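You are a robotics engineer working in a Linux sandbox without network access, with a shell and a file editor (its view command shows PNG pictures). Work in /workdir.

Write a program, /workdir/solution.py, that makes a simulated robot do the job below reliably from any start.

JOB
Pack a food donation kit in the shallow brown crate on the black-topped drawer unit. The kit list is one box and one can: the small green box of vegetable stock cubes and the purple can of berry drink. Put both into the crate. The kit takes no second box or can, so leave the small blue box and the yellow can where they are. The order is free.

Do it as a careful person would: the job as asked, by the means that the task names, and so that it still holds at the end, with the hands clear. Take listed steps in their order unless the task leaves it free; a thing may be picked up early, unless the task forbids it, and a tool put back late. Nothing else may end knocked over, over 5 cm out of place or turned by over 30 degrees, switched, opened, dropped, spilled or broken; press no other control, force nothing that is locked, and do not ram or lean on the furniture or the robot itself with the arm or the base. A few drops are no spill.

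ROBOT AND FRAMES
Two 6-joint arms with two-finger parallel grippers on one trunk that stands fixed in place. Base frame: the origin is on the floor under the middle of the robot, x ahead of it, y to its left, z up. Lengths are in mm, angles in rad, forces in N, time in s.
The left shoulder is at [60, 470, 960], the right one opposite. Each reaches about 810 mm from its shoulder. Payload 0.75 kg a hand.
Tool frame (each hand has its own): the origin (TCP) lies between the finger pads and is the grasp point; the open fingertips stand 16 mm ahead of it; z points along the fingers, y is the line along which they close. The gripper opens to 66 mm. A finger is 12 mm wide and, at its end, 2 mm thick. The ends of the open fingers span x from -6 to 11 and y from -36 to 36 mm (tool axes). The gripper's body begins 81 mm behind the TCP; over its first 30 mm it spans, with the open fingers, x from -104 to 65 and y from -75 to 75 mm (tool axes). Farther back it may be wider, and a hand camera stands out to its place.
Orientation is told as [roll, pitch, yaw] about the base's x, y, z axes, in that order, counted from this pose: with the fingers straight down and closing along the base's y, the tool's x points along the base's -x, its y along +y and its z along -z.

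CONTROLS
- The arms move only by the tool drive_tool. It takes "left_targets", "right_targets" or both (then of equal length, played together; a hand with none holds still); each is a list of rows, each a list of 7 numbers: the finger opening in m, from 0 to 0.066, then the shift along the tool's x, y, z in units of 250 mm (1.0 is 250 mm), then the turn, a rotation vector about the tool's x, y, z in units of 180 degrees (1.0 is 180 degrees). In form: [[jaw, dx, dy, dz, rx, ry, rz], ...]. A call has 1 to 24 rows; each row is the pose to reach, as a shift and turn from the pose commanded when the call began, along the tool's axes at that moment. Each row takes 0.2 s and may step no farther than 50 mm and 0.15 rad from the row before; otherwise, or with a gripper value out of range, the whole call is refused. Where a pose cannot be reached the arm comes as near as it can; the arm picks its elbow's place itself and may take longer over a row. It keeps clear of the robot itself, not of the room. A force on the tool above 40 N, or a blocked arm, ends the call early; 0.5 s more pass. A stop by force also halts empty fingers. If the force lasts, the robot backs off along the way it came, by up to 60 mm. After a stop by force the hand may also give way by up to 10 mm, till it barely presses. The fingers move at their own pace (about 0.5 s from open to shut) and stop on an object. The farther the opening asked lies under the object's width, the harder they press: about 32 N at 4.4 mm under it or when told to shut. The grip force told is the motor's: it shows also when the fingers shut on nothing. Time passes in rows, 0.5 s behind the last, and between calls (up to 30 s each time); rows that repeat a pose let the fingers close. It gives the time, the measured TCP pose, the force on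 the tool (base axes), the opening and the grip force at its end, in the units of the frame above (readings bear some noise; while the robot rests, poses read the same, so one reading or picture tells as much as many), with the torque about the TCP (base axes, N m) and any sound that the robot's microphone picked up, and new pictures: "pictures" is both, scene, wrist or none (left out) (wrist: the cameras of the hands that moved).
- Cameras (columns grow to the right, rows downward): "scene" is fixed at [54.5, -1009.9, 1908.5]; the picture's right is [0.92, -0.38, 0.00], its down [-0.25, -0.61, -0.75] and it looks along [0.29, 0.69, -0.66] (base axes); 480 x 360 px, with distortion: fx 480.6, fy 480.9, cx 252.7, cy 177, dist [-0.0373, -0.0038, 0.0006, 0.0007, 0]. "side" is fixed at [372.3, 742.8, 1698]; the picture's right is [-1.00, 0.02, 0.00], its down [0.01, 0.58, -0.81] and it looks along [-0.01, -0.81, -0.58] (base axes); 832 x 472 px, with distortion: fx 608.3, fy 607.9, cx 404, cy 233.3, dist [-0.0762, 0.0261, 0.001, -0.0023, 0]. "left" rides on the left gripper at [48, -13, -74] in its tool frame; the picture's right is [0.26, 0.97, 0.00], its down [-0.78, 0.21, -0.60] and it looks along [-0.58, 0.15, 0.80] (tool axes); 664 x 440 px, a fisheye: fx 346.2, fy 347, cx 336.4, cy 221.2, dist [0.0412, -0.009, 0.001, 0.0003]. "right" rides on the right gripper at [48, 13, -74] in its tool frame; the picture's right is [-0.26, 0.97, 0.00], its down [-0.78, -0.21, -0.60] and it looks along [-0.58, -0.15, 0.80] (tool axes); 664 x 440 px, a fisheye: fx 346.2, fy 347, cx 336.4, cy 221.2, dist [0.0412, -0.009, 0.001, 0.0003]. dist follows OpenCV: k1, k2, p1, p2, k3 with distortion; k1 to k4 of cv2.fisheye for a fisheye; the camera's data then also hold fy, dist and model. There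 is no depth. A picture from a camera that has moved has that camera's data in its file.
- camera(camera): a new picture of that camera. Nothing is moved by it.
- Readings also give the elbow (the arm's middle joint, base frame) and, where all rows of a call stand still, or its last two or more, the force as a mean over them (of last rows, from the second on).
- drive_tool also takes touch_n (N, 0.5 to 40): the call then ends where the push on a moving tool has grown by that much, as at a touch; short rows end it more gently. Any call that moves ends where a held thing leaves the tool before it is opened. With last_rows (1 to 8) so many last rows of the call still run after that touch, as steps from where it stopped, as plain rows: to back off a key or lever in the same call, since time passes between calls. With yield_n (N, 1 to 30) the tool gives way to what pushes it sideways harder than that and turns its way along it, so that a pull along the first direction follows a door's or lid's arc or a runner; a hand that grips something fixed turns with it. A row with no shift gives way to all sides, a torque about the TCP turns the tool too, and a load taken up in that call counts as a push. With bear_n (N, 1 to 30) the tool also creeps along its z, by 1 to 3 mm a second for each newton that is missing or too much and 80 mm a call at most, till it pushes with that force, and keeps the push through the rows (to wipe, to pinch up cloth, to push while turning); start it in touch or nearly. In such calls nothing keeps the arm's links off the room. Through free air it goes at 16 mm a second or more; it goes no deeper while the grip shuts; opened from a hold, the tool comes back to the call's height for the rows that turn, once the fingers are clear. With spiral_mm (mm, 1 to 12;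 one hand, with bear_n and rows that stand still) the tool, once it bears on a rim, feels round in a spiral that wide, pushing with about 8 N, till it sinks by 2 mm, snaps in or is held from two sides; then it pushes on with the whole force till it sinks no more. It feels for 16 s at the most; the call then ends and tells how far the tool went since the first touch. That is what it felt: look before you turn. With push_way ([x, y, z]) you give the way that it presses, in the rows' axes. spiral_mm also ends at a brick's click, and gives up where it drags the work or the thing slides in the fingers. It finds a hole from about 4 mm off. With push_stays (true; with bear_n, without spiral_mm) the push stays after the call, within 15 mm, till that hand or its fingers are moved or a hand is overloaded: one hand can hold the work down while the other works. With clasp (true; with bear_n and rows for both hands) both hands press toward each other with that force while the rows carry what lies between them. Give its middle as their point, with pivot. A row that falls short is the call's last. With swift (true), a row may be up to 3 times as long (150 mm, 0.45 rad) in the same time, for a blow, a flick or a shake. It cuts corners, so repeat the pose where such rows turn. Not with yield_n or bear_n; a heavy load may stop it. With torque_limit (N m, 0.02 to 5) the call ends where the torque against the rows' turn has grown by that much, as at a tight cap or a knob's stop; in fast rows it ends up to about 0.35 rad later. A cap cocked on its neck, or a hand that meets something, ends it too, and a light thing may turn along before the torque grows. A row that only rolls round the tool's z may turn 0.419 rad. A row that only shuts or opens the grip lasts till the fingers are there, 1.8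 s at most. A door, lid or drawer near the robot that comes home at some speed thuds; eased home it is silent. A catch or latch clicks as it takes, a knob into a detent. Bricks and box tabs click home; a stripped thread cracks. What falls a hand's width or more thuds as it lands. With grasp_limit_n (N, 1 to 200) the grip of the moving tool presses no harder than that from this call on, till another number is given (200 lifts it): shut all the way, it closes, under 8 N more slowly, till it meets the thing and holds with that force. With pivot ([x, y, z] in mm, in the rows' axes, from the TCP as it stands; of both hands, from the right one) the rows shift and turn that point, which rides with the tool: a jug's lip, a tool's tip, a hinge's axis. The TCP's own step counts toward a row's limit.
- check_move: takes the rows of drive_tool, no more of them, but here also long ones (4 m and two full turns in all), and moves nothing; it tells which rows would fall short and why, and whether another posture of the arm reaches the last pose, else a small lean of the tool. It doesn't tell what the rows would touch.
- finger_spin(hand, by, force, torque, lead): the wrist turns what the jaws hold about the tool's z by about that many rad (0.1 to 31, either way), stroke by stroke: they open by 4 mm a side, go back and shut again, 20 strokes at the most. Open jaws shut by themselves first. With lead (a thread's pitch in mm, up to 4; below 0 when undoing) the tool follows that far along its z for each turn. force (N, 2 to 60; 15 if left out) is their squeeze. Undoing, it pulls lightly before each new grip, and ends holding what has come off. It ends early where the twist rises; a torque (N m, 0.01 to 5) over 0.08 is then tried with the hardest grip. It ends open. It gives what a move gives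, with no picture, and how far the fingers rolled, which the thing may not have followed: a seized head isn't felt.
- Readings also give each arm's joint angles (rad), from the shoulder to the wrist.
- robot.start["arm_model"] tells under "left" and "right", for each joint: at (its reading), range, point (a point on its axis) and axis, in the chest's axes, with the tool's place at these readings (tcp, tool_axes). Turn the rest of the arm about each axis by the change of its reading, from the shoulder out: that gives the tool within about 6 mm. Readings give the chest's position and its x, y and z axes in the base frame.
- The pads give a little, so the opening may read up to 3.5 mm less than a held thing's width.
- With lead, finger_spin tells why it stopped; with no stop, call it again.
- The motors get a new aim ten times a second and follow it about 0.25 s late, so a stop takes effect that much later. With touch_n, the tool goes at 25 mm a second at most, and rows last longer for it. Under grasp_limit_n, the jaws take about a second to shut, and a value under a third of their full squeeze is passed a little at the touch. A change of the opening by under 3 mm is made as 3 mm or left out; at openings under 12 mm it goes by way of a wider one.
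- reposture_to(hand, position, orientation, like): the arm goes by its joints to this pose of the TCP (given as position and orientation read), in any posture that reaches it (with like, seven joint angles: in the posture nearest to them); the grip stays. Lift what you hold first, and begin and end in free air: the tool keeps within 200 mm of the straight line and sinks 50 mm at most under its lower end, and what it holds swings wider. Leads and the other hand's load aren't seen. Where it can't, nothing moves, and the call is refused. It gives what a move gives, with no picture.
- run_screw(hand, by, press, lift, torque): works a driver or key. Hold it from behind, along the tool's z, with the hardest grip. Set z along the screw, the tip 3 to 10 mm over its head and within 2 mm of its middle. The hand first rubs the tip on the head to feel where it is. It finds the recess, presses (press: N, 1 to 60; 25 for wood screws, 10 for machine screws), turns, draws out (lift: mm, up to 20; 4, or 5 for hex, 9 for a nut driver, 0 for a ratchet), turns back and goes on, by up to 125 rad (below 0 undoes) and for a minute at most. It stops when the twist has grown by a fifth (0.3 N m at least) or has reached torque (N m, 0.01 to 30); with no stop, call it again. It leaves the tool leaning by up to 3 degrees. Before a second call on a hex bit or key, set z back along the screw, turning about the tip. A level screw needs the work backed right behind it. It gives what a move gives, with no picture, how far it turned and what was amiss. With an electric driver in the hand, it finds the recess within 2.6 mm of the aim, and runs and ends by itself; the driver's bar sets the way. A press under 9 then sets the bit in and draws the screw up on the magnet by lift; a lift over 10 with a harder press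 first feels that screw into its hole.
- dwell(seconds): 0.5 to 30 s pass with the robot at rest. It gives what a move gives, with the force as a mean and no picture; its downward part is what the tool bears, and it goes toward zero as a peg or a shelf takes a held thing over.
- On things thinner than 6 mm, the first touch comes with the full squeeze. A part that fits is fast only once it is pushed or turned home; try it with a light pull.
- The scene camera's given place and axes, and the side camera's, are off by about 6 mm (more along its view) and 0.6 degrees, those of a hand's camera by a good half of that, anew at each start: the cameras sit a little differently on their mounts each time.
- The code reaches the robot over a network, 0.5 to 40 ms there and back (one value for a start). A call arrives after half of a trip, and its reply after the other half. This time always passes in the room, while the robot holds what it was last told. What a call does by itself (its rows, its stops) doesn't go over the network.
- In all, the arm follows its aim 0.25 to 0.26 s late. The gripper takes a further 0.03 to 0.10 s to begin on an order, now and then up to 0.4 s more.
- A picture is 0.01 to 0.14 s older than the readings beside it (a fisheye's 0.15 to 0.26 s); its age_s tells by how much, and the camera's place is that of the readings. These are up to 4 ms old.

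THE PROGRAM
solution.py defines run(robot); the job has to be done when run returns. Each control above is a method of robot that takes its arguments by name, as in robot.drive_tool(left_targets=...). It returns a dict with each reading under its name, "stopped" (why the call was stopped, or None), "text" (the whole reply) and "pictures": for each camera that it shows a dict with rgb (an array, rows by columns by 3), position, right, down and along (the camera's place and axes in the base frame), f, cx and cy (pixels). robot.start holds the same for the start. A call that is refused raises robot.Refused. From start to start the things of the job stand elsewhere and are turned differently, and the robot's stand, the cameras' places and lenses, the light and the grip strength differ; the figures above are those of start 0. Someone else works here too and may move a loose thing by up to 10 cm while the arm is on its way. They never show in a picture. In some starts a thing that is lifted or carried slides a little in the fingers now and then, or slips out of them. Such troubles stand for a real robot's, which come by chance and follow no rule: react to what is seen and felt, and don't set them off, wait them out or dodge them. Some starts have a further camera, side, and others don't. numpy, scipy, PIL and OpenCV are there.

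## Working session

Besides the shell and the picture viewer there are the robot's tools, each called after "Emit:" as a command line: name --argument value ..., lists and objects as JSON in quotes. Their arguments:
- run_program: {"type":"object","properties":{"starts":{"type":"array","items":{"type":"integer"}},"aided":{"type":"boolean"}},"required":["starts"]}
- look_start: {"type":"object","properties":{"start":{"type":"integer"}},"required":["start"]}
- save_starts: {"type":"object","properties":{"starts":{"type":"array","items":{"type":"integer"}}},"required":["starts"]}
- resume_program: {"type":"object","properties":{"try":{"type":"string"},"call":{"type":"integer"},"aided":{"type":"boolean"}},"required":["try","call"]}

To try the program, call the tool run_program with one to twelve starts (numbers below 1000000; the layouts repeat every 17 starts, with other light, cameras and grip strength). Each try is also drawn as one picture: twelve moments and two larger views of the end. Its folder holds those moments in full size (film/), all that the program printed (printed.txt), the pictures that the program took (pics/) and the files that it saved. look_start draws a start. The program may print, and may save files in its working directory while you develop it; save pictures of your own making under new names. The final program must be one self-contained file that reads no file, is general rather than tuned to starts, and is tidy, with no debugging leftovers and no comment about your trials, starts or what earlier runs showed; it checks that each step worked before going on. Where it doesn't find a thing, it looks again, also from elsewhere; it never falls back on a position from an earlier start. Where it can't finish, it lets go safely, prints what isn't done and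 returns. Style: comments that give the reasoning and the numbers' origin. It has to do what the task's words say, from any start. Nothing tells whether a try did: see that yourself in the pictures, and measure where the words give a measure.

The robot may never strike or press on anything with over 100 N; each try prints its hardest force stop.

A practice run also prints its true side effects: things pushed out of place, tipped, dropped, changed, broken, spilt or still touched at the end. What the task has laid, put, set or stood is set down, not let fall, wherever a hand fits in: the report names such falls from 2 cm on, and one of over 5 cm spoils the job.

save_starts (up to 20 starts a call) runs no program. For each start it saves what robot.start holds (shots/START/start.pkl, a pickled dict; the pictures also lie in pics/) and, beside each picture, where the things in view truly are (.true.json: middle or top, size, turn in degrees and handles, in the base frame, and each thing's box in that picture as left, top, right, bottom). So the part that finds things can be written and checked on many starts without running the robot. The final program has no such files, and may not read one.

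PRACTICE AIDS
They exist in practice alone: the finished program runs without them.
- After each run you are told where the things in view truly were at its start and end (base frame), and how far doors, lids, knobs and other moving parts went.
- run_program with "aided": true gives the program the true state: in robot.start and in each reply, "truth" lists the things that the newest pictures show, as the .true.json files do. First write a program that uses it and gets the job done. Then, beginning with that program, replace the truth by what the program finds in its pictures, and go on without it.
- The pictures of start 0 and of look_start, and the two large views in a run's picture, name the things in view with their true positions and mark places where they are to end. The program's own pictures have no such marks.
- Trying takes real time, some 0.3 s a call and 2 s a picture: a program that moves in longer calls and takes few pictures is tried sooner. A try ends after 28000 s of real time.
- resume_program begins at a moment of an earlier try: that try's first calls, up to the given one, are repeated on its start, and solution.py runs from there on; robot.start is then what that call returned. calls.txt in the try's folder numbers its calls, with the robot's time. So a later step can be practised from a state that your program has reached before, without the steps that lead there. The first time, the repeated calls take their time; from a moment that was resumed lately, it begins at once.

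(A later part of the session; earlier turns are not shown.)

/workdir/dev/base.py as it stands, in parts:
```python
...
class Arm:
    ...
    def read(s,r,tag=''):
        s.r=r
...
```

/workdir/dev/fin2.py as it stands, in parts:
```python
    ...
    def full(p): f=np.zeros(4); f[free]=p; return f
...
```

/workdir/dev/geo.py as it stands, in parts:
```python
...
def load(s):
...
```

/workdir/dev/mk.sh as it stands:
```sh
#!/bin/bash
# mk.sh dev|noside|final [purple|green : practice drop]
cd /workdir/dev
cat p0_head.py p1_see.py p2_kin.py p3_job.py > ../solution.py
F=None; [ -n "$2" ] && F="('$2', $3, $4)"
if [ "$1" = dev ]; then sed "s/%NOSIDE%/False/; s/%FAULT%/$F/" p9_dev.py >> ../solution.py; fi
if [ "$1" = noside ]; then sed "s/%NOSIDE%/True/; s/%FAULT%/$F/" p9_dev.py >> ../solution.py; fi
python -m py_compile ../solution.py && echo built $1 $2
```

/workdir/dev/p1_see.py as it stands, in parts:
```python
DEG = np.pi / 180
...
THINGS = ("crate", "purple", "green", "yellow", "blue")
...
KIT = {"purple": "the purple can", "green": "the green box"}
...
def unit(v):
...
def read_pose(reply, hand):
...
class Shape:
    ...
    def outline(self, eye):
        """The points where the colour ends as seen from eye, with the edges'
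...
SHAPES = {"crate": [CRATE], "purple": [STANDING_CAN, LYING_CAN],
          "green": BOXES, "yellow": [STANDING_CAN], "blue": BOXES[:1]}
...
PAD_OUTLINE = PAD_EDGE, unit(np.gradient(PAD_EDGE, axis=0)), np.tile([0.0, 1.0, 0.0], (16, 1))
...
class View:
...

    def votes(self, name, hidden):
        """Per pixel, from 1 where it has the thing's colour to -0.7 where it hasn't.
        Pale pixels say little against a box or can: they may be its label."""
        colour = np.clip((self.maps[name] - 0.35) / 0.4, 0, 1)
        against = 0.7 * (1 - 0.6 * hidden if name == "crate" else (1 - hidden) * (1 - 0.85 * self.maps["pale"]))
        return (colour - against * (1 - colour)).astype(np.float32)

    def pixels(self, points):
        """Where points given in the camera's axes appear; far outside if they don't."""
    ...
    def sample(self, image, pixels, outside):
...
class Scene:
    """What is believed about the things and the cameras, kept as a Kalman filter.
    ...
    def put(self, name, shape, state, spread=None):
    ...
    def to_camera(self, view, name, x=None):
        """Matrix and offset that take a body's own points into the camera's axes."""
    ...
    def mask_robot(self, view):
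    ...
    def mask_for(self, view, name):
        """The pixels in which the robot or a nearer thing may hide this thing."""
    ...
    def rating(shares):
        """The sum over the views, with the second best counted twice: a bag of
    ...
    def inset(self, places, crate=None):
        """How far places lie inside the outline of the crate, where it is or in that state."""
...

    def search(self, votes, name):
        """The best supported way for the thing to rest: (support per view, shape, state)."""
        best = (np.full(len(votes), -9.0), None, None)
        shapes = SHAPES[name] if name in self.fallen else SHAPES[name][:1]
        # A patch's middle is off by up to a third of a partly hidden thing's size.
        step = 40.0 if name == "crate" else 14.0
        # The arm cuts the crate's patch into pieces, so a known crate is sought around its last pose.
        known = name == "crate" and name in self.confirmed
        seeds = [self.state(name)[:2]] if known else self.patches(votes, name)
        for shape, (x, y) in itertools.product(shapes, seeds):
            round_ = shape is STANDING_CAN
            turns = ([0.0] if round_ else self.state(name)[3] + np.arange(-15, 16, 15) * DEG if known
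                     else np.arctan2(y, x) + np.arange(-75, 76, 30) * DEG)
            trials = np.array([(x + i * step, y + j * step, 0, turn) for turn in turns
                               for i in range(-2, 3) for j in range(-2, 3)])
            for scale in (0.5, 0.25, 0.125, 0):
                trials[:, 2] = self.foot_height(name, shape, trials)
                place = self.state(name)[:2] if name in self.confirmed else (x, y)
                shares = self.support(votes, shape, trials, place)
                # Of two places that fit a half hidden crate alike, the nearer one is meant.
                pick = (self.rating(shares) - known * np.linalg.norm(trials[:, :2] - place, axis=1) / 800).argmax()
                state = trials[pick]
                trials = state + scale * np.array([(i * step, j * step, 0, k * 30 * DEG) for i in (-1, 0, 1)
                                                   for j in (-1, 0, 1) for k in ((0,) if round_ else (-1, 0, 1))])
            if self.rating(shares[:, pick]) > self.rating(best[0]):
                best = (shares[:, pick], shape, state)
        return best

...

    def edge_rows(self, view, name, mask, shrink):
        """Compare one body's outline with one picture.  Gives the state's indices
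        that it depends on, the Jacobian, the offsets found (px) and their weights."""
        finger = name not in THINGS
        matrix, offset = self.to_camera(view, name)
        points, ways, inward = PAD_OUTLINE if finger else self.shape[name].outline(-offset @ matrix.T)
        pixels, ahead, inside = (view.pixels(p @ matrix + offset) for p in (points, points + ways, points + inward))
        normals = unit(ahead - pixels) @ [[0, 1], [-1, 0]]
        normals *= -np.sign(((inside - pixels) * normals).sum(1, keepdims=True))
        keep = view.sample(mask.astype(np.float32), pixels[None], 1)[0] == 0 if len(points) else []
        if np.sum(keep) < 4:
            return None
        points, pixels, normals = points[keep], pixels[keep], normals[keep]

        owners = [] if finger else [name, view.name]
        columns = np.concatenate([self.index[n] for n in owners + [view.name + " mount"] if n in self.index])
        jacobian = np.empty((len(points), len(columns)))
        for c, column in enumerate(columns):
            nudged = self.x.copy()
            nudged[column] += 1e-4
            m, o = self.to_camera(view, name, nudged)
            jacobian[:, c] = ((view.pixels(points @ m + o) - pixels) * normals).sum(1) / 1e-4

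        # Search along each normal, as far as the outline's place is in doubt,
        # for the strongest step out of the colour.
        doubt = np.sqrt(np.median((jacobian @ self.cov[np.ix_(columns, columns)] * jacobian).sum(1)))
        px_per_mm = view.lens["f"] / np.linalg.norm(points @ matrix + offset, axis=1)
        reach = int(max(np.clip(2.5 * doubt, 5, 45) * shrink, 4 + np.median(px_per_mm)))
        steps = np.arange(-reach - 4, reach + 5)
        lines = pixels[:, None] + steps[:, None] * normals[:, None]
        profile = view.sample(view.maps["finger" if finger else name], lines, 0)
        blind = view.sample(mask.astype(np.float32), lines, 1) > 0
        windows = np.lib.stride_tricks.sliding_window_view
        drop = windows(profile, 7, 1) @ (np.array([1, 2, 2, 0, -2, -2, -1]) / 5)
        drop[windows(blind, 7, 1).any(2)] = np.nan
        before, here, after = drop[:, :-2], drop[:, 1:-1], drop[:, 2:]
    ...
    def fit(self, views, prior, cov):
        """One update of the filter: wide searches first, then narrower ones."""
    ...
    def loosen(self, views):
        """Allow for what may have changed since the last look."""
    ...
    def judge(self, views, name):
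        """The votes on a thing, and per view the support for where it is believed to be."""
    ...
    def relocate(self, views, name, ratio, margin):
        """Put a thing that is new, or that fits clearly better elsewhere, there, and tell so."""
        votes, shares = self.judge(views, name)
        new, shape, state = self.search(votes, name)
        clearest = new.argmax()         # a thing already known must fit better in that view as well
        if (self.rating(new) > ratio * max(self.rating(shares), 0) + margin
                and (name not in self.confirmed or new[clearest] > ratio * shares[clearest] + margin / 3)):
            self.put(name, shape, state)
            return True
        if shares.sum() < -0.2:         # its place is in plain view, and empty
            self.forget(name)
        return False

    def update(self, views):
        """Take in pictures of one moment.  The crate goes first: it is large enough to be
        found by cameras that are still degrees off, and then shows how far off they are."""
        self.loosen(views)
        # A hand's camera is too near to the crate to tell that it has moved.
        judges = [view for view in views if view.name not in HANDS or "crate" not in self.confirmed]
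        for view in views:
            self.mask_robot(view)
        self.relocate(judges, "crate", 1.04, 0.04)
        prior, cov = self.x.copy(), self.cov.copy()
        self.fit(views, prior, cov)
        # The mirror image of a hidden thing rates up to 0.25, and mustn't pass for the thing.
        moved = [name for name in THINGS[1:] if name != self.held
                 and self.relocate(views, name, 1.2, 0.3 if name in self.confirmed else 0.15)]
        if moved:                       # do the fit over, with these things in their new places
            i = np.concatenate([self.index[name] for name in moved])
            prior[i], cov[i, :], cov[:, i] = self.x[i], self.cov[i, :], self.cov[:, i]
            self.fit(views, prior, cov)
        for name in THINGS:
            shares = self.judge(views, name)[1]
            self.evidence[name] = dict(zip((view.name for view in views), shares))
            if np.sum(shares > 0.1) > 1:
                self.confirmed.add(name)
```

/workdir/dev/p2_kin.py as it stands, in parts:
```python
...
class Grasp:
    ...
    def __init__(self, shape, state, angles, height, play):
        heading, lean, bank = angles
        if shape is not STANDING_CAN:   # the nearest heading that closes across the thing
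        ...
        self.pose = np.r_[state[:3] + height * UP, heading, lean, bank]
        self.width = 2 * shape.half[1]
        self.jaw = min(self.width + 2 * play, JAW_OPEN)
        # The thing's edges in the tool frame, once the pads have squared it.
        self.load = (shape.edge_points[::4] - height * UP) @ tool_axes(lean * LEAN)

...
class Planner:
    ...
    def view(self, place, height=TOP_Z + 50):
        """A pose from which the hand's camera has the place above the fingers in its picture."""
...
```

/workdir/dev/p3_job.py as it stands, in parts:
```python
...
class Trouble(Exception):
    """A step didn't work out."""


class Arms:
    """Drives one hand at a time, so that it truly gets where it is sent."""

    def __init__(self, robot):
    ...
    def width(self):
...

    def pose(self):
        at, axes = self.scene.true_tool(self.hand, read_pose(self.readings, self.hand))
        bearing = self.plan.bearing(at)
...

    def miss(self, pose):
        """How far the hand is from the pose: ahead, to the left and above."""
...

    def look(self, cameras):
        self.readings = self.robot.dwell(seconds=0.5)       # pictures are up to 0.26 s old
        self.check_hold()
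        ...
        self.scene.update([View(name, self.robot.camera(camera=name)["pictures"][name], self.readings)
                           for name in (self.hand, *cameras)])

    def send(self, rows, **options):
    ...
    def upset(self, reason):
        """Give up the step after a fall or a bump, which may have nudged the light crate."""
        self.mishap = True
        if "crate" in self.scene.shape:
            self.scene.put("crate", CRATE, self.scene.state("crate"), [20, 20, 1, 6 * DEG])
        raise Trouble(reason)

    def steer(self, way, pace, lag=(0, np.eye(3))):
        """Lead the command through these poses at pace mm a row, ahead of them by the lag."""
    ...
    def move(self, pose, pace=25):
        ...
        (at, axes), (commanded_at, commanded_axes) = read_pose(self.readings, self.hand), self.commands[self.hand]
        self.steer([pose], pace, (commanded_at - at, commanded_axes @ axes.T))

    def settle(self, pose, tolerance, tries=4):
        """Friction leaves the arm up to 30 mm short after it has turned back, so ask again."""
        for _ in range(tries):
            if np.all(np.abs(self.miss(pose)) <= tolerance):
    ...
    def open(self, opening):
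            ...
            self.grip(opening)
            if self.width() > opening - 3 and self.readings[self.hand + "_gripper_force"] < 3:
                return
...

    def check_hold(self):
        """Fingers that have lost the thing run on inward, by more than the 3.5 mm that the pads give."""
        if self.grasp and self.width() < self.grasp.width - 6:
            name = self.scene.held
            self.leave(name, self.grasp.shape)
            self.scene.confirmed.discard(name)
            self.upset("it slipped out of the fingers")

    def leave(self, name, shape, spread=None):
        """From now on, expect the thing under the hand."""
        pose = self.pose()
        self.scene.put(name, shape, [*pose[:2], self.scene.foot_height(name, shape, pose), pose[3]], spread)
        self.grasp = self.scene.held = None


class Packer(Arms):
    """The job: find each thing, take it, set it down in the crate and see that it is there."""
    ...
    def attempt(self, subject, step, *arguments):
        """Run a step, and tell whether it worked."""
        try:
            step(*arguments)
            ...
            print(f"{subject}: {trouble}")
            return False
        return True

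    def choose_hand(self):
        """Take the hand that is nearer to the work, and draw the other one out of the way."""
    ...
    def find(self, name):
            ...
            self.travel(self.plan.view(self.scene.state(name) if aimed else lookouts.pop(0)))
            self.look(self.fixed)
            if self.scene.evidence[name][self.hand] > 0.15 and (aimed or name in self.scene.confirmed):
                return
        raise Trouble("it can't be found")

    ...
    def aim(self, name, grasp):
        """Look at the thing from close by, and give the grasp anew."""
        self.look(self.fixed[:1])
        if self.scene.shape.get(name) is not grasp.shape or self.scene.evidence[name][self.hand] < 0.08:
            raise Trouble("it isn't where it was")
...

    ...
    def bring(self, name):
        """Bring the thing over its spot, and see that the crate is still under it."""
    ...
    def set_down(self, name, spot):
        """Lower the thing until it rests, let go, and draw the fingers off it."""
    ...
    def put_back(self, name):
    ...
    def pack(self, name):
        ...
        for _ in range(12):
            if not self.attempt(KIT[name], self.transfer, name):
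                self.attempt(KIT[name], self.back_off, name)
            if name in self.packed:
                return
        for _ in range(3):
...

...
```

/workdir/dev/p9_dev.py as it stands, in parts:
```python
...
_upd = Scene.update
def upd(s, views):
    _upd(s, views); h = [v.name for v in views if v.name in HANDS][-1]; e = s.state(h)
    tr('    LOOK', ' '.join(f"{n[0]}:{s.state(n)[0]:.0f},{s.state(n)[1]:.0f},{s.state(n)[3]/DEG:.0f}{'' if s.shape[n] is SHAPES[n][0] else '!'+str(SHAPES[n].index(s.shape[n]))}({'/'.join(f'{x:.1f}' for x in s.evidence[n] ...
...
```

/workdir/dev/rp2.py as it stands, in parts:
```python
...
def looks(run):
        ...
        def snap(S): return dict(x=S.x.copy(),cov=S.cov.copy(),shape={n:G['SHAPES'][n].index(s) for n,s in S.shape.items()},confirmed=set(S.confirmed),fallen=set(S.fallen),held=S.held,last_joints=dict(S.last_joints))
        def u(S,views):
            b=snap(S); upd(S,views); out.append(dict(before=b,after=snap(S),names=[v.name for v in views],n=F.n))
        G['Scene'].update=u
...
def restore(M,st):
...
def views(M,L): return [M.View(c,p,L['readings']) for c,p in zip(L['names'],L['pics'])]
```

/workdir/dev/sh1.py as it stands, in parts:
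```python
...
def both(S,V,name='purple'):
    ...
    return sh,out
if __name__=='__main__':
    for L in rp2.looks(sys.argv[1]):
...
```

```bash
cd /workdir/dev; cat > sh2.py <<'E'
# dataset of shape decisions: per look with the thing in the hand's view, fit each shape and score its edges
import sys,os,glob,pickle,time,t1 as M,rp2,numpy as np,cv2
from sh1 import both
np.set_printoptions(precision=2,suppress=True,linewidth=200)
def agreement(S,view,name):
    m,o=S.to_camera(view,name); pts,ways,inward=S.shape[name].outline(-o@m.T)
    if len(pts)<4: return 0,0,0
    px,ah,ins=(view.pixels(p@m+o) for p in (pts,pts+ways,pts+inward))
    nrm=M.unit(ah-px)@[[0,1],[-1,0]]; nrm*=-np.sign(((ins-px)*nrm).sum(1,keepdims=True))
    mask=S.mask_for(view,name).astype(np.float32)
    d=(1.5+1.0*view.lens['f']/np.linalg.norm(pts@m+o,axis=1))[:,None]*nrm
    P=np.array([px-d,px+d]); keep=(view.sample(mask,P,1)==0).all(0)
    c=np.clip((view.sample(view.maps[name],P,0)-.35)/.4,0,1); pale=view.sample(view.maps['pale'],P,0)
    w=np.linalg.norm(ah-px,axis=1)*keep
    if keep.sum()<4: return 0,0,0
    return (w*(c[0]-c[1])).sum()/w.sum(), keep.sum(), (w*c[1]).sum()/w.sum()
def trial(L,name):
    V=rp2.views(M,L); A=rp2.restore(M,L['after']); sh,o=both(A,V,name); res=[]
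    for shares,shape,state in o:
        if shape is None: res.append(None); continue
        S=rp2.restore(M,L['before']); S.loosen(V)
        for n in A.shape:
            if n not in S.shape or np.linalg.norm((S.state(n)-A.state(n))[:2])>10 or S.shape[n] is not A.shape[n]: S.put(n,A.shape[n],A.state(n))
        S.put(name,shape,state,[10,10,1,15*M.DEG]); S.fit(V,S.x.copy(),S.cov)
        res.append(dict(rating=S.rating(shares),ag=[agreement(S,v,name) for v in V],sup=S.judge(V,name)[1],x=S.x.copy(),shape={n:M.SHAPES[n].index(s) for n,s in S.shape.items()}))
    return res
if __name__=='__main__':
    name=sys.argv[1]; out=[]
    for run in sys.argv[3:]:
        try: Ls=rp2.looks(run)
        except Exception as e: print(run,'fail',repr(e)[:80]); continue
        k=0
        for L in Ls[1:]:
            a=L['after']
            if a['held'] or name not in a['shape'] or name not in a['fallen'] or len(a['x'])!=len(M.Scene().x): continue
            S=rp2.restore(M,a); V=rp2.views(M,L); S.mask_robot(V[0])
            if S.judge(V[:1],name)[1][0]<.15: continue
            inside='crate' in S.shape and S.inset(S.state(name))>0
            k+=1
            if k>14: break
            if inside and k%2==0: continue
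            r=trial(L,name); out.append((run,L['n'],a['shape'][name],inside,r))
            print(run,L['n'],a['shape'][name],'in' if inside else '  ',' | '.join('-' if q is None else f"{q['rating']:.2f} "+' '.join(f'{g[0]:.2f}' for g in q['ag'])+f" n{q['ag'][0][1]}" for q in r),flush=True)
    pickle.dump(out,open(sys.argv[2],'wb'))
E
time python sh2.py purple sh_a.pkl 020_start41 017_start5
```

```text
020_start41 31 1    1.18 0.68 0.27 0.00 n42 | 1.39 0.32 0.41 0.00 n31
020_start41 36 1    1.20 0.75 0.27 n63 | 1.54 0.28 0.33 n42
020_start41 41 1    1.31 0.78 0.26 n53 | 1.25 0.17 0.15 n40
020_start41 51 1    1.18 0.75 0.22 0.00 n66 | 1.28 0.27 0.29 0.00 n42
020_start41 56 1    1.06 0.74 0.21 n62 | 1.44 0.24 0.27 n42
020_start41 60 1    1.22 0.81 0.17 n55 | 1.24 0.15 0.19 n40
020_start41 71 1    1.21 0.73 0.20 0.00 n65 | 1.28 0.19 0.23 0.00 n42
020_start41 76 1    1.09 0.74 0.19 n62 | 1.44 0.21 0.25 n40
020_start41 80 1    1.22 0.79 0.18 n55 | 1.31 0.31 0.23 n40
020_start41 91 1    1.25 0.71 0.18 0.00 n66 | 1.31 0.13 0.31 0.07 n42
020_start41 96 1    1.13 0.77 0.17 n58 | 1.36 0.12 0.25 n40
020_start41 101 1    1.33 0.83 0.16 n52 | 1.31 0.20 0.33 n36
020_start41 114 1    1.70 0.73 0.25 0.16 n64 | 1.90 0.32 0.31 0.06 n42
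020_start41 119 1    1.28 0.75 0.27 n63 | 1.47 0.12 0.23 n36
017_start5 25 0    1.12 0.75 0.14 n64 | 1.24 0.22 0.12 n42
017_start5 30 0    1.52 0.85 0.15 n61 | 1.29 0.27 0.20 n35
017_start5 35 0    1.61 0.90 0.16 n56 | 1.29 0.27 0.24 n28
017_start5 48 0    1.21 0.72 0.16 n66 | 1.24 0.14 0.15 n42
017_start5 53 0    1.65 0.85 0.16 n61 | 1.43 0.20 0.24 n35
017_start5 58 0    1.78 0.93 0.17 n56 | 1.29 0.09 0.15 n23
017_start5 71 0    1.13 0.72 0.15 n65 | 1.21 -0.00 0.22 n42
017_start5 76 0    1.54 0.82 0.14 n61 | 1.25 0.22 0.10 n32
017_start5 81 0    1.67 0.92 0.17 n56 | 1.34 0.43 0.11 n28
017_start5 92 0    1.18 0.70 0.16 n65 | 1.03 0.28 0.16 n42
017_start5 97 0    1.58 0.86 0.16 n61 | 1.39 0.32 0.23 n34
017_start5 102 0    1.70 0.91 0.17 n56 | 1.25 0.12 0.13 n25
017_start5 128 0 in 1.46 0.82 0.16 n61 | 1.36 0.55 0.08 n26
real	0m31.321s
user	0m30.809s
sys	0m0.804s
```

```bash
cd /workdir/dev; (python sh2.py purple sh_b.pkl 013_start{2,4,5,6,8,10,11,12} 015_start{0,3,7} 016_start{7,8,9,11,13,24} 017_start{7,11,14,15,18} 011_start{1,2,3,16} > sh_b.txt 2>&1 &) ; python sh2.py green sh_g.pkl 019_start{28,34} 020_start{42,43,45} 009_start{9,11} 010_start{15,19,25} 014_start0 > sh_g.txt 2>&1; sleep 100; wc -l sh_b.txt sh_g.txt; python - <<'E'
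import pickle,numpy as np,os,time
while not os.path.exists('sh_b.pkl'): time.sleep(3)
for f in ('sh_b.pkl','sh_g.pkl'):
    last=None
    for run,n,cur,inside,r in pickle.load(open(f,'rb')):
        if run!=last: print('\n'+run[:3]+run[9:],end=': '); last=run
        a=[-1 if q is None else q['ag'][0][0] for q in r]
        print(f"{n}{'i' if inside else ''}[{cur}]"+'/'.join(f'{x*100:.0f}' for x in a)+('' if np.argmax(a)==cur else '!!'),end=' ')
E
```

```text
  167 sh_b.txt
   30 sh_g.txt
  197 total

0132: 26[0]60/15 31[0]76/7 36[0]82/21 48[0]61/22 53[0]82/36 58[0]86/15 73[1]69/17!! 78[0]90/18 85[0]59/26 90[0]74/4 94[0]77/21 124i[0]69/21 
0134: 28[1]5/65 33[1]11/63 38[1]10/70 66i[1]17/61 103i[1]17/57 
0135: 24[1]10/19 29[1]14/3!! 34[1]8/20 52[1]9/80 69[1]5/81 74[1]8/55 79[1]0/51 107i[1]11/49 133i[1]0/46 165i[1]6/27 
0138: 25[1]2/54 30[1]7/50 35[1]2/56 59i[0]55/5 94i[0]56/25 
01310: 32[1]16/80 38[1]2/50 43[1]6/44 72i[1]10/68 
01311: 26[1]8/66 32[1]2/70 38i[1]3/50 51i[1]13/70 76i[1]27/41 95i[1]21/39 111i[1]20/59 137i[1]16/60 
01312: 28[0]47/4 33[0]74/15 37[0]83/20 63i[0]87/40 73i[0]94/0 100i[0]54/44 
0150: 44i[1]14/16 80i[1]11/46 
0153: 43i[1]6/23 83i[1]3/40 
0157: 30i[1]8/76 67i[1]6/75 
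0167: 34[1]8/73 44[1]10/74 54[1]11/73 64[1]10/67 74[1]13/72 84[1]12/70 94[1]12/71 104[1]13/75 114[1]4/69 124[1]12/72 134[1]13/69 145[1]3/70 150[1]6/73 155[1]-3/62 
0168: 26[1]-7/57 31[1]5/56 36[1]0/55 48[1]8/79 53[1]9/49 59[1]0/54 81i[1]6/43 90i[1]51/72 122i[1]7/21 
0169: 27[1]1/55 32[1]9/68 36[1]6/40 50[1]5/81 55[1]11/67 59[1]4/63 82i[1]17/68 119i[1]19/66 
01611: 27[1]77/21!! 32[0]90/2 39[1]76/21!! 44[1]82/14!! 51[1]70/20!! 63[1]73/13!! 75[1]74/16!! 87[1]77/17!! 99[1]74/-0!! 111[1]74/13!! 123[1]75/13!! 135[1]73/16!! 147[1]73/18!! 160[1]25/21!! 
01613: 27[0]48/18 32[0]74/37 37[0]76/14 101i[0]0/61!! 
01624: 25[1]12/62 31[1]7/83 35[1]-1/38 66i[1]20/48 93i[1]41/19!! 
0177: 37[1]4/69 42[1]2/66 46[1]6/61 57[1]13/73 62[1]7/81 66[1]-2/78 77[1]15/54 82[1]4/74 86[1]9/67 114i[1]23/100 
01711: 27[0]77/21 32[0]85/10 37[0]89/0 67i[0]78/60 79i[0]0/2!! 106i[0]77/38 
01714: 45[0]58/11 50[0]76/10 55[0]83/42 96i[0]0/0 124i[0]62/15 
01715: 43[1]11/62 48[1]4/68 52[1]2/71 77i[1]4/71 86i[1]2/50 
01718: 41[1]5/77 46[1]4/80 50[1]0/57 60[1]1/79 65[1]3/68 70[1]12/69 92i[1]-5/67 101i[1]14/28 
0111: 28[1]4/64 33[1]4/71 37[1]10/75 65i[1]12/60 98i[1]14/54 
0112: 29[1]29/66 34[1]20/45 38[1]0/42 82i[1]2/58 123i[1]25/38 
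0113: 29[1]16/42 33[1]8/45 38[1]8/67 46[1]5/26 51[1]2/32 56[1]4/8 77i[1]2/11 117i[1]1/43 
01116: 25[1]23/65 30[1]11/66 34[1]0/60 59i[1]-10/56 110i[1]21/57 
01928: 69[0]91/37/28 74[0]90/29/51 79[0]90/32/41 93[0]89/36/29 98[0]90/24/56 104[0]91/36/50 128i[0]93/26/44 
01934: 70[0]95/46/27 75[0]93/29/67 79[0]96/30/43 110i[0]92/19/47 
02042: 598i[0]89/25/40 608i[0]100/0/57 618i[0]66/16/22 628i[0]76/18/24 638i[0]62/5/29 648i[0]0/0/0 659i[0]99/24/32 
02043: 70[0]99/49/44 76[0]99/6/53 80[0]93/17/31 111i[0]91/0/55 
02045: 68[0]84/37/31 73[0]94/36/70 78[0]91/25/35 105i[0]93/21/27 
01015: 99i[1]52/36/48!! 
01019: 94i[0]82/30/54 
01025: 93i[0]85/27/37 
```

```bash
cd /workdir/dev; for r in ../runs/0{08,09,10,19,20}_start*; do b=$(basename $r); grep -E "bring|set_down" $r/trace.txt | grep -v "open/grip\|withdraw" | grep -E " g=[0-2]\.|left the tool" | sed -E "s/ +/ /g; s/F=\[[^]]*\]//; s/STOP stopped in//; s/\(.*//; s/^/$b/" | cut -c1-140; done; python - <<'E'
import re,glob,numpy as np
E=[]
for f in glob.glob('../runs/0[12][09]_start*/trace.txt')+glob.glob('../runs/01[3-7]_start*/trace.txt'):
    if 'start41' in f or '016_start11' in f: continue
    for l in open(f):
        m=re.match(r'\s*(\d+) t=\s*[\d.]+ (take|take/settle|slide_crate|slide_crate/settle)\s+n=.*e=\[([^\]]*)\]',l)
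        if m: E.append((float(m[3].split()[2]),f[8:-10],m[1],m[2]))
E.sort(reverse=True); print(len(E),E[:14])
E
python show.py 016_start13:a:101:h 016_start24:a:93:h 010_start15:a:99:h 013_start5:a:29:h
```

```text
008_start1 32 t= 40.4 set_down n= 8 d=[-44.8 3. -63. ] -> [ 601.1 -155.3 1068.6] 30 35.4  w=66.0 g=0.0 
008_start1 72 t= 84.5 set_down n=10 d=[-25.8 3. -87.3] -> [ 503.4 -90.8 1009.2] 41 15.8  w=56.1 g=0.1 
008_start2 35 t= 40.4 set_down n= 8 d=[-55.1 -1.2 -52. ] -> [ 679.1 -160.1 1043. ] 26 48.1  w=65.9 g=0.2 
008_start2 77 t= 83.0 set_down n= 9 d=[-37.9 -0.8 -74.8] -> [556.5 -74.7 997. ] 38 26.6  w=56.2 g=0.0 
008_start3 54 t= 60.5 set_down n= 9 d=[-67.1 -7.9 -56.5] -> [ 674.3 -135.7 1039. ] 28 51.8  w=66.0 g=0.0 
008_start3 95 t=107.0 set_down n= 9 d=[-56.5 -6.2 -67.7] -> [592.2 -27.4 977.4] 40 41.9  w=56.1 g=0.0 
008_start4 35 t= 42.1 set_down n= 8 d=[-55.2 5.8 -57.7] -> [ 624.5 -89. 1041.5] 34 44.1  w=66.0 g=0.0 
008_start4 75 t= 87.0 set_down n= 9 d=[-42.3 5.9 -74.6] -> [ 502.4 -4.9 1002. ] 46 27.5  w=56.2 g=0.0 
008_start5 33 t= 39.3 set_down n= 8 d=[-55.2 7.6 -48.7] -> [ 636.6 -87.2 1044.4] 34 48.5  w=65.9 g=0.0 
008_start5 74 t= 87.3 set_down n= 9 d=[-50. 8.5 -66.9] -> [ 530.9 -6.9 1024.7] 45 36.1  w=56.2 g=0.0 
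008_start6 34 t= 39.3 set_down n= 9 d=[-50.1 4. -64.2] -> [ 667.6 -233.9 1057.7] 21 37.3  w=66.0 g=0.1 
008_start6 74 t= 83.4 set_down n=10 d=[-55.1 5.9 -71.6] -> [ 559.7 -64.3 1008.9] 39 33.5  w=55.5 g=0.1 
008_start7 69 t= 81.2 set_down n= 8 d=[-51.1 4.3 -57.2] -> [546.8 410.6 995.4] -7 32.3  w=65.9 g=0.1 
008_start7111 t=125.6 set_down n=10 d=[-31.2 2.7 -86.8] -> [402.9 414.4 991.9] -9 10.8  w=56.3 g=0.1 
008_start8 37 t= 45.3 set_down n= 8 d=[-63.4 7.6 -48. ] -> [ 683.9 -162.5 1054.5] 27 50.3  w=65.9 g=0.2 
008_start8 96 t=117.6 set_down n= 9 d=[-50.7 8.1 -67. ] -> [ 589.5 -64.2 1008.3] 38 36.7  w=56.1 g=0.0 
009_start9 40 t= 38.2 bring/carry n=19 -> [ 398.1 -177.1 1098.4] 43 35.3 e=[-253.6 38.5 41. ]  w=0.0 g=13.7  row 6 
010_start16 20 t= 23.4 bring/carry n=16 -> [ 489.4 -142.9 1112.6] 38 39.8 e=[-138.9 -35.3 14.8]  w=0.0 g=18.0  row 9 
019_start28 60 t= 65.7 bring/carry n= 6 -> [ 476.4 -128.6 1026.7] 116 30 0 e=[ 0.1 -0.3 -3.4]  w=13.6 g=0.0  row 6 
019_start28 84 t= 97.0 bring/carry n= 8 -> [ 463.4 -117.9 1018.6] 113 30 2 e=[ 0.7 -0.5 -29.5]  w=10.4 g=0.1  row 7 
019_start34 60 t= 69.3 bring/carry n= 4 -> [ 368.5 -261.1 974.6] 96 20 2 e=[ -1. 0. -12.9]  w=29.7 g=0.3 
019_start34 61 t= 70.6 bring/carry n=15 -> [ 371.6 -258.2 979.8] 95 20 1 e=[-161.1 -179.8 -96. ]  w=0.0 g=18.0  row 1 
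020_start41 21 t= 24.4 bring/carry n= 5 -> [400.9 47.1 988.4] -51 31 0 e=[ 0.2 0.9 -32.4]  w=65.6 g=0.6 
020_start41 22 t= 27.0 bring/carry n=22 -> [ 394.3 163.3 1049.9] -37 33 1 e=[ 16.1 -281.8 -37.3]  w=0.0 g=25.9  row 8 
020_start41105 t=121.1 bring/carry n=14 -> [ 406.8 86.4 1048.5] 4 24 1 e=[ 1.7 1.1 -72.8]  w=0.0 g=25.3  row 11 
020_start42 37 t= 40.0 bring/carry n= 7 -> [ 287. -199.4 1048.3] 50 43 -0 e=[ -0.4 -0.8 -13.8]  w=65.2 g=0.0 
020_start42 38 t= 41.4 bring/carry n=20 -> [ 305.8 -198.4 1069.6] 49 45 -1 e=[-369.6 -40.6 -38.5]  w=0.0 g=18.2  row 2 
020_start43 61 t= 67.8 bring/carry n=20 -> [ 473. -234.9 1059.1] -27 10 -0 e=[ -41.5 -137. -16.4]  w=0.0 g=0.1  row 5 
020_start45 59 t= 66.4 bring/carry n= 8 -> [ 475.3 -125.4 1033.2] 116 31 -1 e=[ 2.3 0.8 -15.9]  w=0.0 g=11.0  row 8 
622 [(43.3, '017_start18', '53', 'take/settle'), (31.6, '017_start18', '52', 'take/settle'), (22.3, '016_start8', '38', 'take/settle'), (18.1, '017_start18', '51', 'take'), (12.7, '017_start7', '83', 'take'), (11.5, '017_start7', '63', 'take'), (11.5, '017_start5', '84', 'take/settle'), (11.4, '013_start5', '76', 'take/settle'), (11.3, '017_start5', '106', 'take/settle'), (11.3, '013_start5', '80', 'take'), (11.0, '019_start28', '106', 'take/settle'), (11.0, '017_start5', '60', 'take'), (11.0, '013_start5', '75', 'take'), (10.7, '017_start7', '67', 'take')]
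```

View /workdir/dev/t.png

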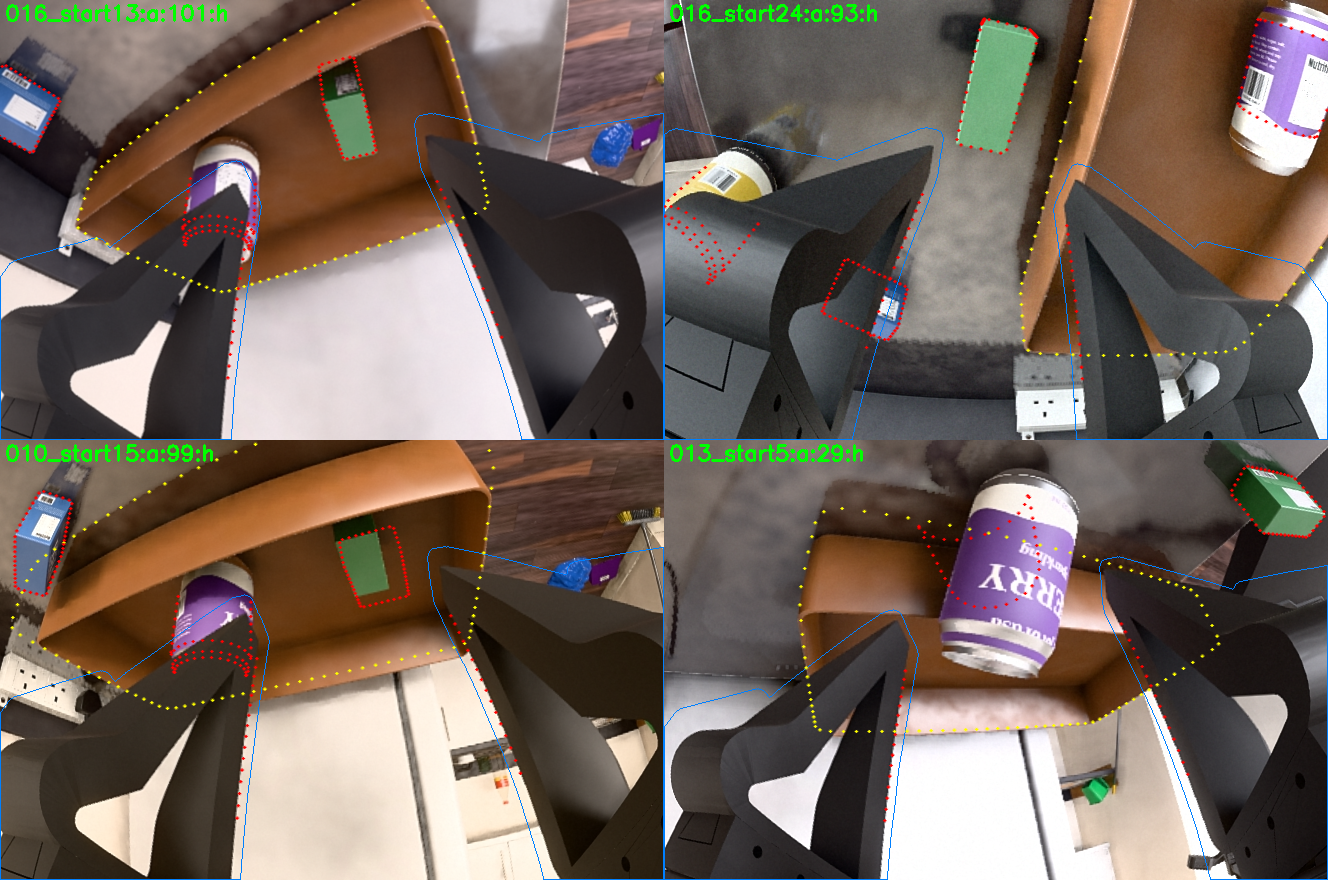

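```bash
cd /workdir; cp solution.py dev/sol_dev_020.py; cat > solution.py <<'E'
def run(robot):
    h = min(("left", "right"), key=lambda h: robot.start[h + "_position"][2])
    r = robot.start
    for i in range(7):
        print(r["t"], r[h + "_position"], r[h + "_grip_width"], r[h + "_gripper_force"], r[h + "_wrist_force"], [l for l in r["text"].split("\n") if "hear" in l or "sound" in l])
        r = robot.dwell(seconds=0.5)
E
```

```text
(no output)
```

Emit:
resume_program --try "020_start41" --call 21

```text
start 41: the program ran to its end; ended at 32 s after 7 calls; force stops 0; side effects: drink is still touched; picture: runs/021_start41/film.png
truly, at the start (base frame, mm): stock cube box middle [388.0, 183.0, 930.0], turned -30.0 degrees; onion tray middle [446.0, 406.0, 940.0], turned -94.0 degrees; drink can middle [398.0, 44.0, 962.0], turned 117.0 degrees; stock cube box middle [621.0, 139.0, 930.0], turned 57.0 degrees; drink can middle [494.0, 45.0, 962.0], turned 101.0 degrees; sticky note middle [445.0, 586.0, 1385.0], turned 0.0 degrees; fridge door middle [327.0, 835.0, 1065.0], turned to 0.0 degrees (shut 0.0, open 100.0); top kitchen drawer middle [500.0, 287.0, 784.0], slid to 0.0 (shut 0.0, open 400.0)
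truly, at the end (base frame, mm): stock cube box middle [388.0, 183.0, 930.0], turned -30.0 degrees; onion tray middle [446.0, 406.0, 940.0], turned -94.0 degrees; drink can middle [397.0, 48.0, 965.0], turned 126.0 degrees; stock cube box middle [621.0, 139.0, 930.0], turned 57.0 degrees; drink can middle [494.0, 45.0, 962.0], turned 101.0 degrees; top kitchen drawer middle [500.0, 287.0, 784.0], slid to 0.0 (shut 0.0, open 400.0); second kitchen drawer middle [500.0, 287.0, 655.0], slid to 0.0 (shut 0.0, open 400.0)
truly, parts that move: fridge door turns from 0 (shut) to 100 (open) degrees: 0 at the start, 0 to 0 on the way, 0 at the end; top kitchen drawer slides from 0 (shut) to 400 (open) mm: 0 at the start, 0 to 0 on the way, 0 at the end; second kitchen drawer slides from 0 (shut) to 400 (open) mm: 0 at the start, 0 to 0 on the way, 0 at the end
24.4 [395.8, 39.1, 989.6] 65.6 0.2 [2.0, -2.1, -10.0] []
25.4 [396.3, 38.8, 996.6] 64.8 33.3 [1.4, -1.6, -9.8] []
26.4 [396.3, 38.8, 997.0] 64.8 33.1 [2.1, -4.1, -8.4] []
27.5 [396.3, 38.6, 997.6] 64.8 32.9 [2.8, -1.9, -7.7] []
28.5 [396.3, 38.5, 998.0] 64.8 33.1 [1.9, -2.5, -8.5] []
29.6 [396.4, 38.6, 998.2] 64.8 33.9 [3.1, -3.2, -8.7] []
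30.6 [396.4, 38.6, 998.6] 64.8 32.7 [2.7, -4.0, -8.4] []
```

Emit:
resume_program --try "020_start42" --call 37

```text
start 42: the program ran to its end; ended at 47 s after 7 calls; force stops 0; side effects: drink on the floor; picture: runs/022_start42/film.png
truly, at the start (base frame, mm): stock cube box middle [324.0, -134.0, 930.0], turned -46.0 degrees; onion tray middle [700.0, -103.0, 940.0], turned -136.0 degrees; drink can middle [303.0, -221.0, 962.0], turned 98.0 degrees; stock cube box middle [509.0, -250.0, 930.0], turned 117.0 degrees; drink can middle [369.0, -288.0, 962.0], turned 135.0 degrees
truly, at the end (base frame, mm): stock cube box middle [338.0, -117.0, 930.0], turned -75.0 degrees; onion tray middle [700.0, -103.0, 940.0], turned -136.0 degrees; drink can middle [282.0, 845.0, 33.0], turned 159.0 degrees; stock cube box middle [509.0, -250.0, 930.0], turned 117.0 degrees; drink can middle [369.0, -288.0, 962.0], turned 135.0 degrees; top kitchen drawer middle [556.0, -151.0, 784.0], slid to 0.0 (shut 0.0, open 400.0)
truly, parts that move: top kitchen drawer slides from 0 (shut) to 400 (open) mm: 0 at the start, 0 to 0 on the way, 0 at the end; second kitchen drawer slides from 0 (shut) to 400 (open) mm: 0 at the start, 0 to 0 on the way, 0 at the end
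40.0 [290.4, -197.3, 1045.1] 65.2 0.0 [1.3, 2.8, -10.4] []
41.0 [291.3, -197.5, 1052.1] 0.0 18.3 [4.2, 2.5, -2.8] ['heard: thud, thud']
42.1 [291.4, -197.4, 1052.4] 0.0 18.2 [3.0, 1.7, -2.3] ['heard: thud']
43.1 [291.3, -197.4, 1052.7] 0.0 18.3 [4.9, 2.7, -3.0] []
44.1 [291.3, -197.3, 1053.0] 0.0 18.0 [3.4, 1.1, -1.1] []
45.1 [291.4, -197.3, 1053.2] 0.0 18.3 [4.1, 2.3, -1.5] []
46.1 [291.3, -197.1, 1053.4] 0.0 18.0 [2.8, 1.6, -1.0] []
```

```bash
cd /workdir/dev; python - <<'E'
def edit(p,pairs):
    s=open(p).read()
    for a,b in pairs:
        assert s.count(a)==1,a
        s=s.replace(a,b)
    open(p,'w').write(s)
edit('p1_see.py',[
('''    def votes(self, name, hidden):
''','''    def colour(self, name):
        return np.clip((self.maps[name] - 0.35) / 0.4, 0, 1)

    def votes(self, name, hidden):
'''),
('''        colour = np.clip((self.maps[name] - 0.35) / 0.4, 0, 1)
        against''','''        colour = self.colour(name)
        against'''),
('''    def search(self, votes, name):
        """The best supported way for the thing to rest: (support per view, shape, state)."""
        best = (np.full(len(votes), -9.0), None, None)
        shapes = SHAPES[name] if name in self.fallen else SHAPES[name][:1]
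''','''    def search(self, votes, name, shapes):
        """The best supported of these ways for the thing to rest: (support per view, shape, state)."""
        best = (np.full(len(votes), -9.0), None, None)
'''),
('''    def edge_rows(self, view, name, mask, shrink):
        """Compare one body's outline with one picture.  Gives the state's indices
        that it depends on, the Jacobian, the offsets found (px) and their weights."""
        finger = name not in THINGS
        matrix, offset = self.to_camera(view, name)
        points, ways, inward = PAD_OUTLINE if finger else self.shape[name].outline(-offset @ matrix.T)
        pixels, ahead, inside = (view.pixels(p @ matrix + offset) for p in (points, points + ways, points + inward))
        normals = unit(ahead - pixels) @ [[0, 1], [-1, 0]]
        normals *= -np.sign(((inside - pixels) * normals).sum(1, keepdims=True))
        keep = view.sample(mask.astype(np.float32), pixels[None], 1)[0] == 0 if len(points) else []
        if np.sum(keep) < 4:
            return None
        points, pixels, normals = points[keep], pixels[keep], normals[keep]

''','''    def trace(self, view, name, mask):
        """The unhidden points of a body's outline, with their pixels, outward normals and px per mm."""
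        matrix, offset = self.to_camera(view, name)
        points, ways, inward = self.shape[name].outline(-offset @ matrix.T) if name in THINGS else PAD_OUTLINE
        pixels, ahead, inside = (view.pixels(p @ matrix + offset) for p in (points, points + ways, points + inward))
        normals = unit(ahead - pixels) @ [[0, 1], [-1, 0]]
        normals *= -np.sign(((inside - pixels) * normals).sum(1, keepdims=True))
        px_per_mm = view.lens["f"] / np.linalg.norm(points @ matrix + offset, axis=1)
        keep = view.sample(mask.astype(np.float32), pixels[None], 1)[0] == 0 if len(points) else []
        return points[keep], pixels[keep], normals[keep], px_per_mm[keep]

    def edge_rows(self, view, name, mask, shrink):
        """Compare one body's outline with one picture.  Gives the state's indices
        that it depends on, the Jacobian, the offsets found (px) and their weights."""
        points, pixels, normals, px_per_mm = self.trace(view, name, mask)
        if len(points) < 4:
            return None
        finger = name not in THINGS
'''),
('''        px_per_mm = view.lens["f"] / np.linalg.norm(points @ matrix + offset, axis=1)
        reach =''','''        reach ='''),
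('''        new, shape, state = self.search(votes, name)
''','''        new, shape, state = self.search(votes, name, SHAPES[name] if name in self.fallen else SHAPES[name][:1])
'''),
('''    def update(self, views):
        """Take in pictures of one moment.  The crate goes first: it is large enough to be
        found by cameras that are still degrees off, and then shows how far off they are."""
''','''    def agreement(self, view, name):
        """The share of the thing's outline that has its colour just inside and not just outside.
        A few points say little, so ten more are counted as misses."""
        points, pixels, normals, px_per_mm = self.trace(view, name, self.mask_for(view, name))
        if len(points) < 4:
            return 0
        step = (1.5 + px_per_mm[:, None]) * normals
        inside, outside = view.sample(view.colour(name), np.array([pixels - step, pixels + step]), 0)
        return (inside - outside).sum() / (len(points) + 10)

    def choose_rest(self, views, name, prior, cov):
        """A standing can's colour fills a lying can's outline just as well.  So fit each other
        way to rest too, and keep the one whose edges clearly agree best with the first view."""
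        votes, current = self.judge(views, name)[0], self.shape[name]
        options = [(self.agreement(views[0], name) + 0.12, current, self.x, self.cov)]
        for _, shape, state in [self.search(votes, name, [s]) for s in SHAPES[name] if s is not current]:
            if shape:
                self.x, self.cov = prior.copy(), cov.copy()
                self.put(name, shape, state, [10, 10, 1, 15 * DEG])
                self.fit(views, self.x.copy(), self.cov)
                options.append((self.agreement(views[0], name), shape, self.x, self.cov))
        _, self.shape[name], self.x, self.cov = max(options, key=lambda option: option[0])

    def update(self, views, subject=None):
        """Take in pictures of one moment, the first of which may be aimed at a subject.
        The crate goes first: it is large enough to be found by cameras that are still
        degrees off, and then shows how far off they are."""
'''),
('''            self.fit(views, prior, cov)
        for name in THINGS:
''','''            self.fit(views, prior, cov)
        if subject in self.fallen and subject in self.shape:
            self.choose_rest(views, subject, prior, cov)
        for name in THINGS:
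'''),
])
edit('p2_kin.py',[
('''        self.width = 2 * shape.half[1]
''','''        self.width = 2 * shape.half[1]
        self.slid = False               # set once the thing has slid in the fingers
'''),
])
edit('p3_job.py',[
('''    """A step didn't work out."""
''','''    """A step didn't work out."""


class Missing(Trouble):
    """A thing is nowhere to be seen."""
'''),
('''    def pose(self):
''','''    def squeezing(self):
        return self.readings[self.hand + "_gripper_force"] > 3      # the lightest grip used is 12 N

    def pose(self):
'''),
('''    def look(self, cameras):
''','''    def look(self, cameras, subject=None):
'''),
('''                           for name in (self.hand, *cameras)])
''','''                           for name in (self.hand, *cameras)], subject)
'''),
('''        self.steer([pose], pace, (commanded_at - at, commanded_axes @ axes.T))
''','''        self.steer([pose], pace, (commanded_at - at, commanded_axes @ axes.T))
        # Friction alone holds the hand up to 13 mm over its command.
        if read_pose(self.readings, self.hand)[0][2] > self.commands[self.hand][0][2] + 20:
            raise Trouble("something is under the hand")
'''),
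('''self.readings[self.hand + "_gripper_force"] < 3:''','''not self.squeezing():'''),
('''        """Fingers that have lost the thing run on inward, by more than the 3.5 mm that the pads give."""
        if self.grasp and self.width() < self.grasp.width - 6:
            name = self.scene.held
            self.leave(name, self.grasp.shape)
            self.scene.confirmed.discard(name)
            self.upset("it slipped out of the fingers")
''','''        """Fingers that have lost the thing run on inward, by more than the 3.5 mm that the pads give."""
        if not self.grasp:
            return
        loose = not self.squeezing()
        if loose:                       # moving on would drag it over; the fingers need a second to shut
            self.readings = self.robot.dwell(seconds=1)
        if self.width() < self.grasp.width - 6:
            name = self.scene.held
            self.leave(name, self.grasp.shape)
            self.scene.confirmed.discard(name)
            self.upset("it slipped out of the fingers")
        if loose:
            self.grasp.slid = True
            raise Trouble("it has slid in the fingers")
'''),
('''        """Run a step, and tell whether it worked."""
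''','''        """Run a step, and give what went wrong, if anything."""
'''),
('''            return False
        return True

    def choose_hand''','''            return trouble
        return None

    def choose_hand'''),
('''            self.look(self.fixed)
            if self.scene.evidence''','''            self.look(self.fixed, name if aimed else None)
            if self.scene.evidence'''),
('''raise Trouble("it can't be found")''','''raise Missing(f"{KIT.get(name, 'the crate')} can't be found")'''),
('''        self.look(self.fixed[:1])
''','''        self.look(self.fixed[:1], name)
'''),
('''        if "crate" in self.scene.shape:
            self.set_down(name, self.bring(name))
        else:                           # the empty hand can look for the crate from elsewhere
            self.put_back(name)
''','''        # A thing that slid as it was lifted hangs too low, and a lost crate is sought with an empty hand.
        near = np.linalg.norm(self.miss(self.grasp.pose)[:2]) < 30
        if (self.grasp.slid and near) or "crate" not in self.scene.shape:
            self.put_back(name)
        else:
            self.set_down(name, self.bring(name))
'''),
('''            if not self.attempt(KIT[name], self.transfer, name):
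                self.attempt(KIT[name], self.back_off, name)
            if name in self.packed:
''','''            trouble = self.attempt(KIT[name], self.transfer, name)
            if trouble:
                self.attempt(KIT[name], self.back_off, name)
            if name in self.packed or isinstance(trouble, Missing):
'''),
])
edit('p9_dev.py',[('''def upd(s, views):
    _upd(s, views);''','''def upd(s, views, subject=None):
    _upd(s, views, subject);''')])
edit('rp2.py',[('''        def u(S,views):
            b=snap(S); upd(S,views); out.append(dict(before=b,''','''        def u(S,views,*a):
            b=snap(S); upd(S,views,*a); out.append(dict(subject=a[0] if a else None,before=b,''')])
E
./mk.sh dev
cat > sh3.py <<'E'
# replay single looks with the current code and a subject
import sys,time,pickle,t1 as M,rp2,numpy as np
from ev import line
for f,name in (('sh_a.pkl','purple'),('sh_b.pkl','purple'),('sh_g.pkl','green')):
    last=None
    for run,n,cur,inside,r in pickle.load(open(f,'rb')):
        if int(sys.argv[1])!=sum(map(ord,run))%2: continue
        if run!=last: print('\n'+run[:3]+run[9:],end=': '); last=run; Ls={L['n']:L for L in rp2.looks(run)}; k=0
        k+=1
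        if k>6: continue
        L=Ls[n]; S=rp2.restore(M,L['before']); t=time.time(); S.update(rp2.views(M,L),name)
        a=[-1 if q is None else q['ag'][0][0] for q in r]
        new=M.SHAPES[name].index(S.shape[name]) if name in S.shape else None
        print(f"{n}{'i' if inside else ''}:{new}"+('' if new==np.argmax(a) else f'!!(was {cur})'),end=' ',flush=True)
print('last update s',time.time()-t)
E
python sh3.py 0 > a.txt 2>&1 & python sh3.py 1 > b.txt 2>&1; wait; cat a.txt b.txt
```

```text
built dev

02041: 31:0 36:0 41:0 51:0 56:0 60:0 
0175: 25:0 30:0 35:0 48:0 53:0 58:0 
0135: 24:1 29:1!!(was 1) 34:1 52:1 69:1 74:1 
01310: 32:1 38:1 43:1 72i:1 
01312: 28:0 33:0 37:0 63i:0 73i:0 100i:0 
0153: 43i:1 83i:1 
0157: 30i:1 67i:1 
0168: 26:1 31:1 36:1 48:1 53:1 59:1 
01611: 27:0 32:0 39:0 44:0 51:0 63:0 
01613: 27:0 32:0 37:0 101i:1 
01624: 25:1 31:1 35:1 66i:1 93i:1!!(was 1) 
0177: 37:1 42:1 46:1 57:1 62:1 66:1 
01714: 45:0 50:0 55:0 96i:0 124i:0 
01718: 41:1 46:1 50:1 60:1 65:1 70:1 
0111: 28:1 33:1 37:1 65i:1 98i:1 
0113: 29:1 33:1 38:1 46:1 51:1 56:1 
01116: 25:1 30:1 34:1 59i:1 110i:1 
01934: 70:0 75:0 79:0 110i:0 
02043: 70:0 76:0 80:0 111i:0 
02045: 68:0 73:0 78:0 105i:0 
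01015: 99i:0 
01019: 94i:0 last update s 0.7280263900756836

0132: 26:0 31:0 36:0 48:0 53:0 58:0 
0134: 28:1 33:1 38:1 66i:1 103i:1 
0138: 25:1 30:1 35:1 59i:0 94i:0 
01311: 26:1 32:1 38i:1 51i:1 76i:1 95i:1 
0150: 44i:1 80i:1 
0167: 34:1 44:1 54:1 64:1 74:1 84:1 
0169: 27:1 32:1 36:1 50:1 55:1 59:1 
01711: 27:0 32:0 37:0 67i:0 79i:0!!(was 0) 106i:0 
01715: 43:1 48:1 52:1 77i:1 86i:1 
0112: 29:1 34:1 38:1 82i:1 123i:1 
01928: 69:0 74:0 79:0 93:0 98:0 104:0 
02042: 598i:0 608i:0 618i:0 628i:0 638i:0 648i:0 
01025: 93i:0 last update s 0.7252061367034912
```

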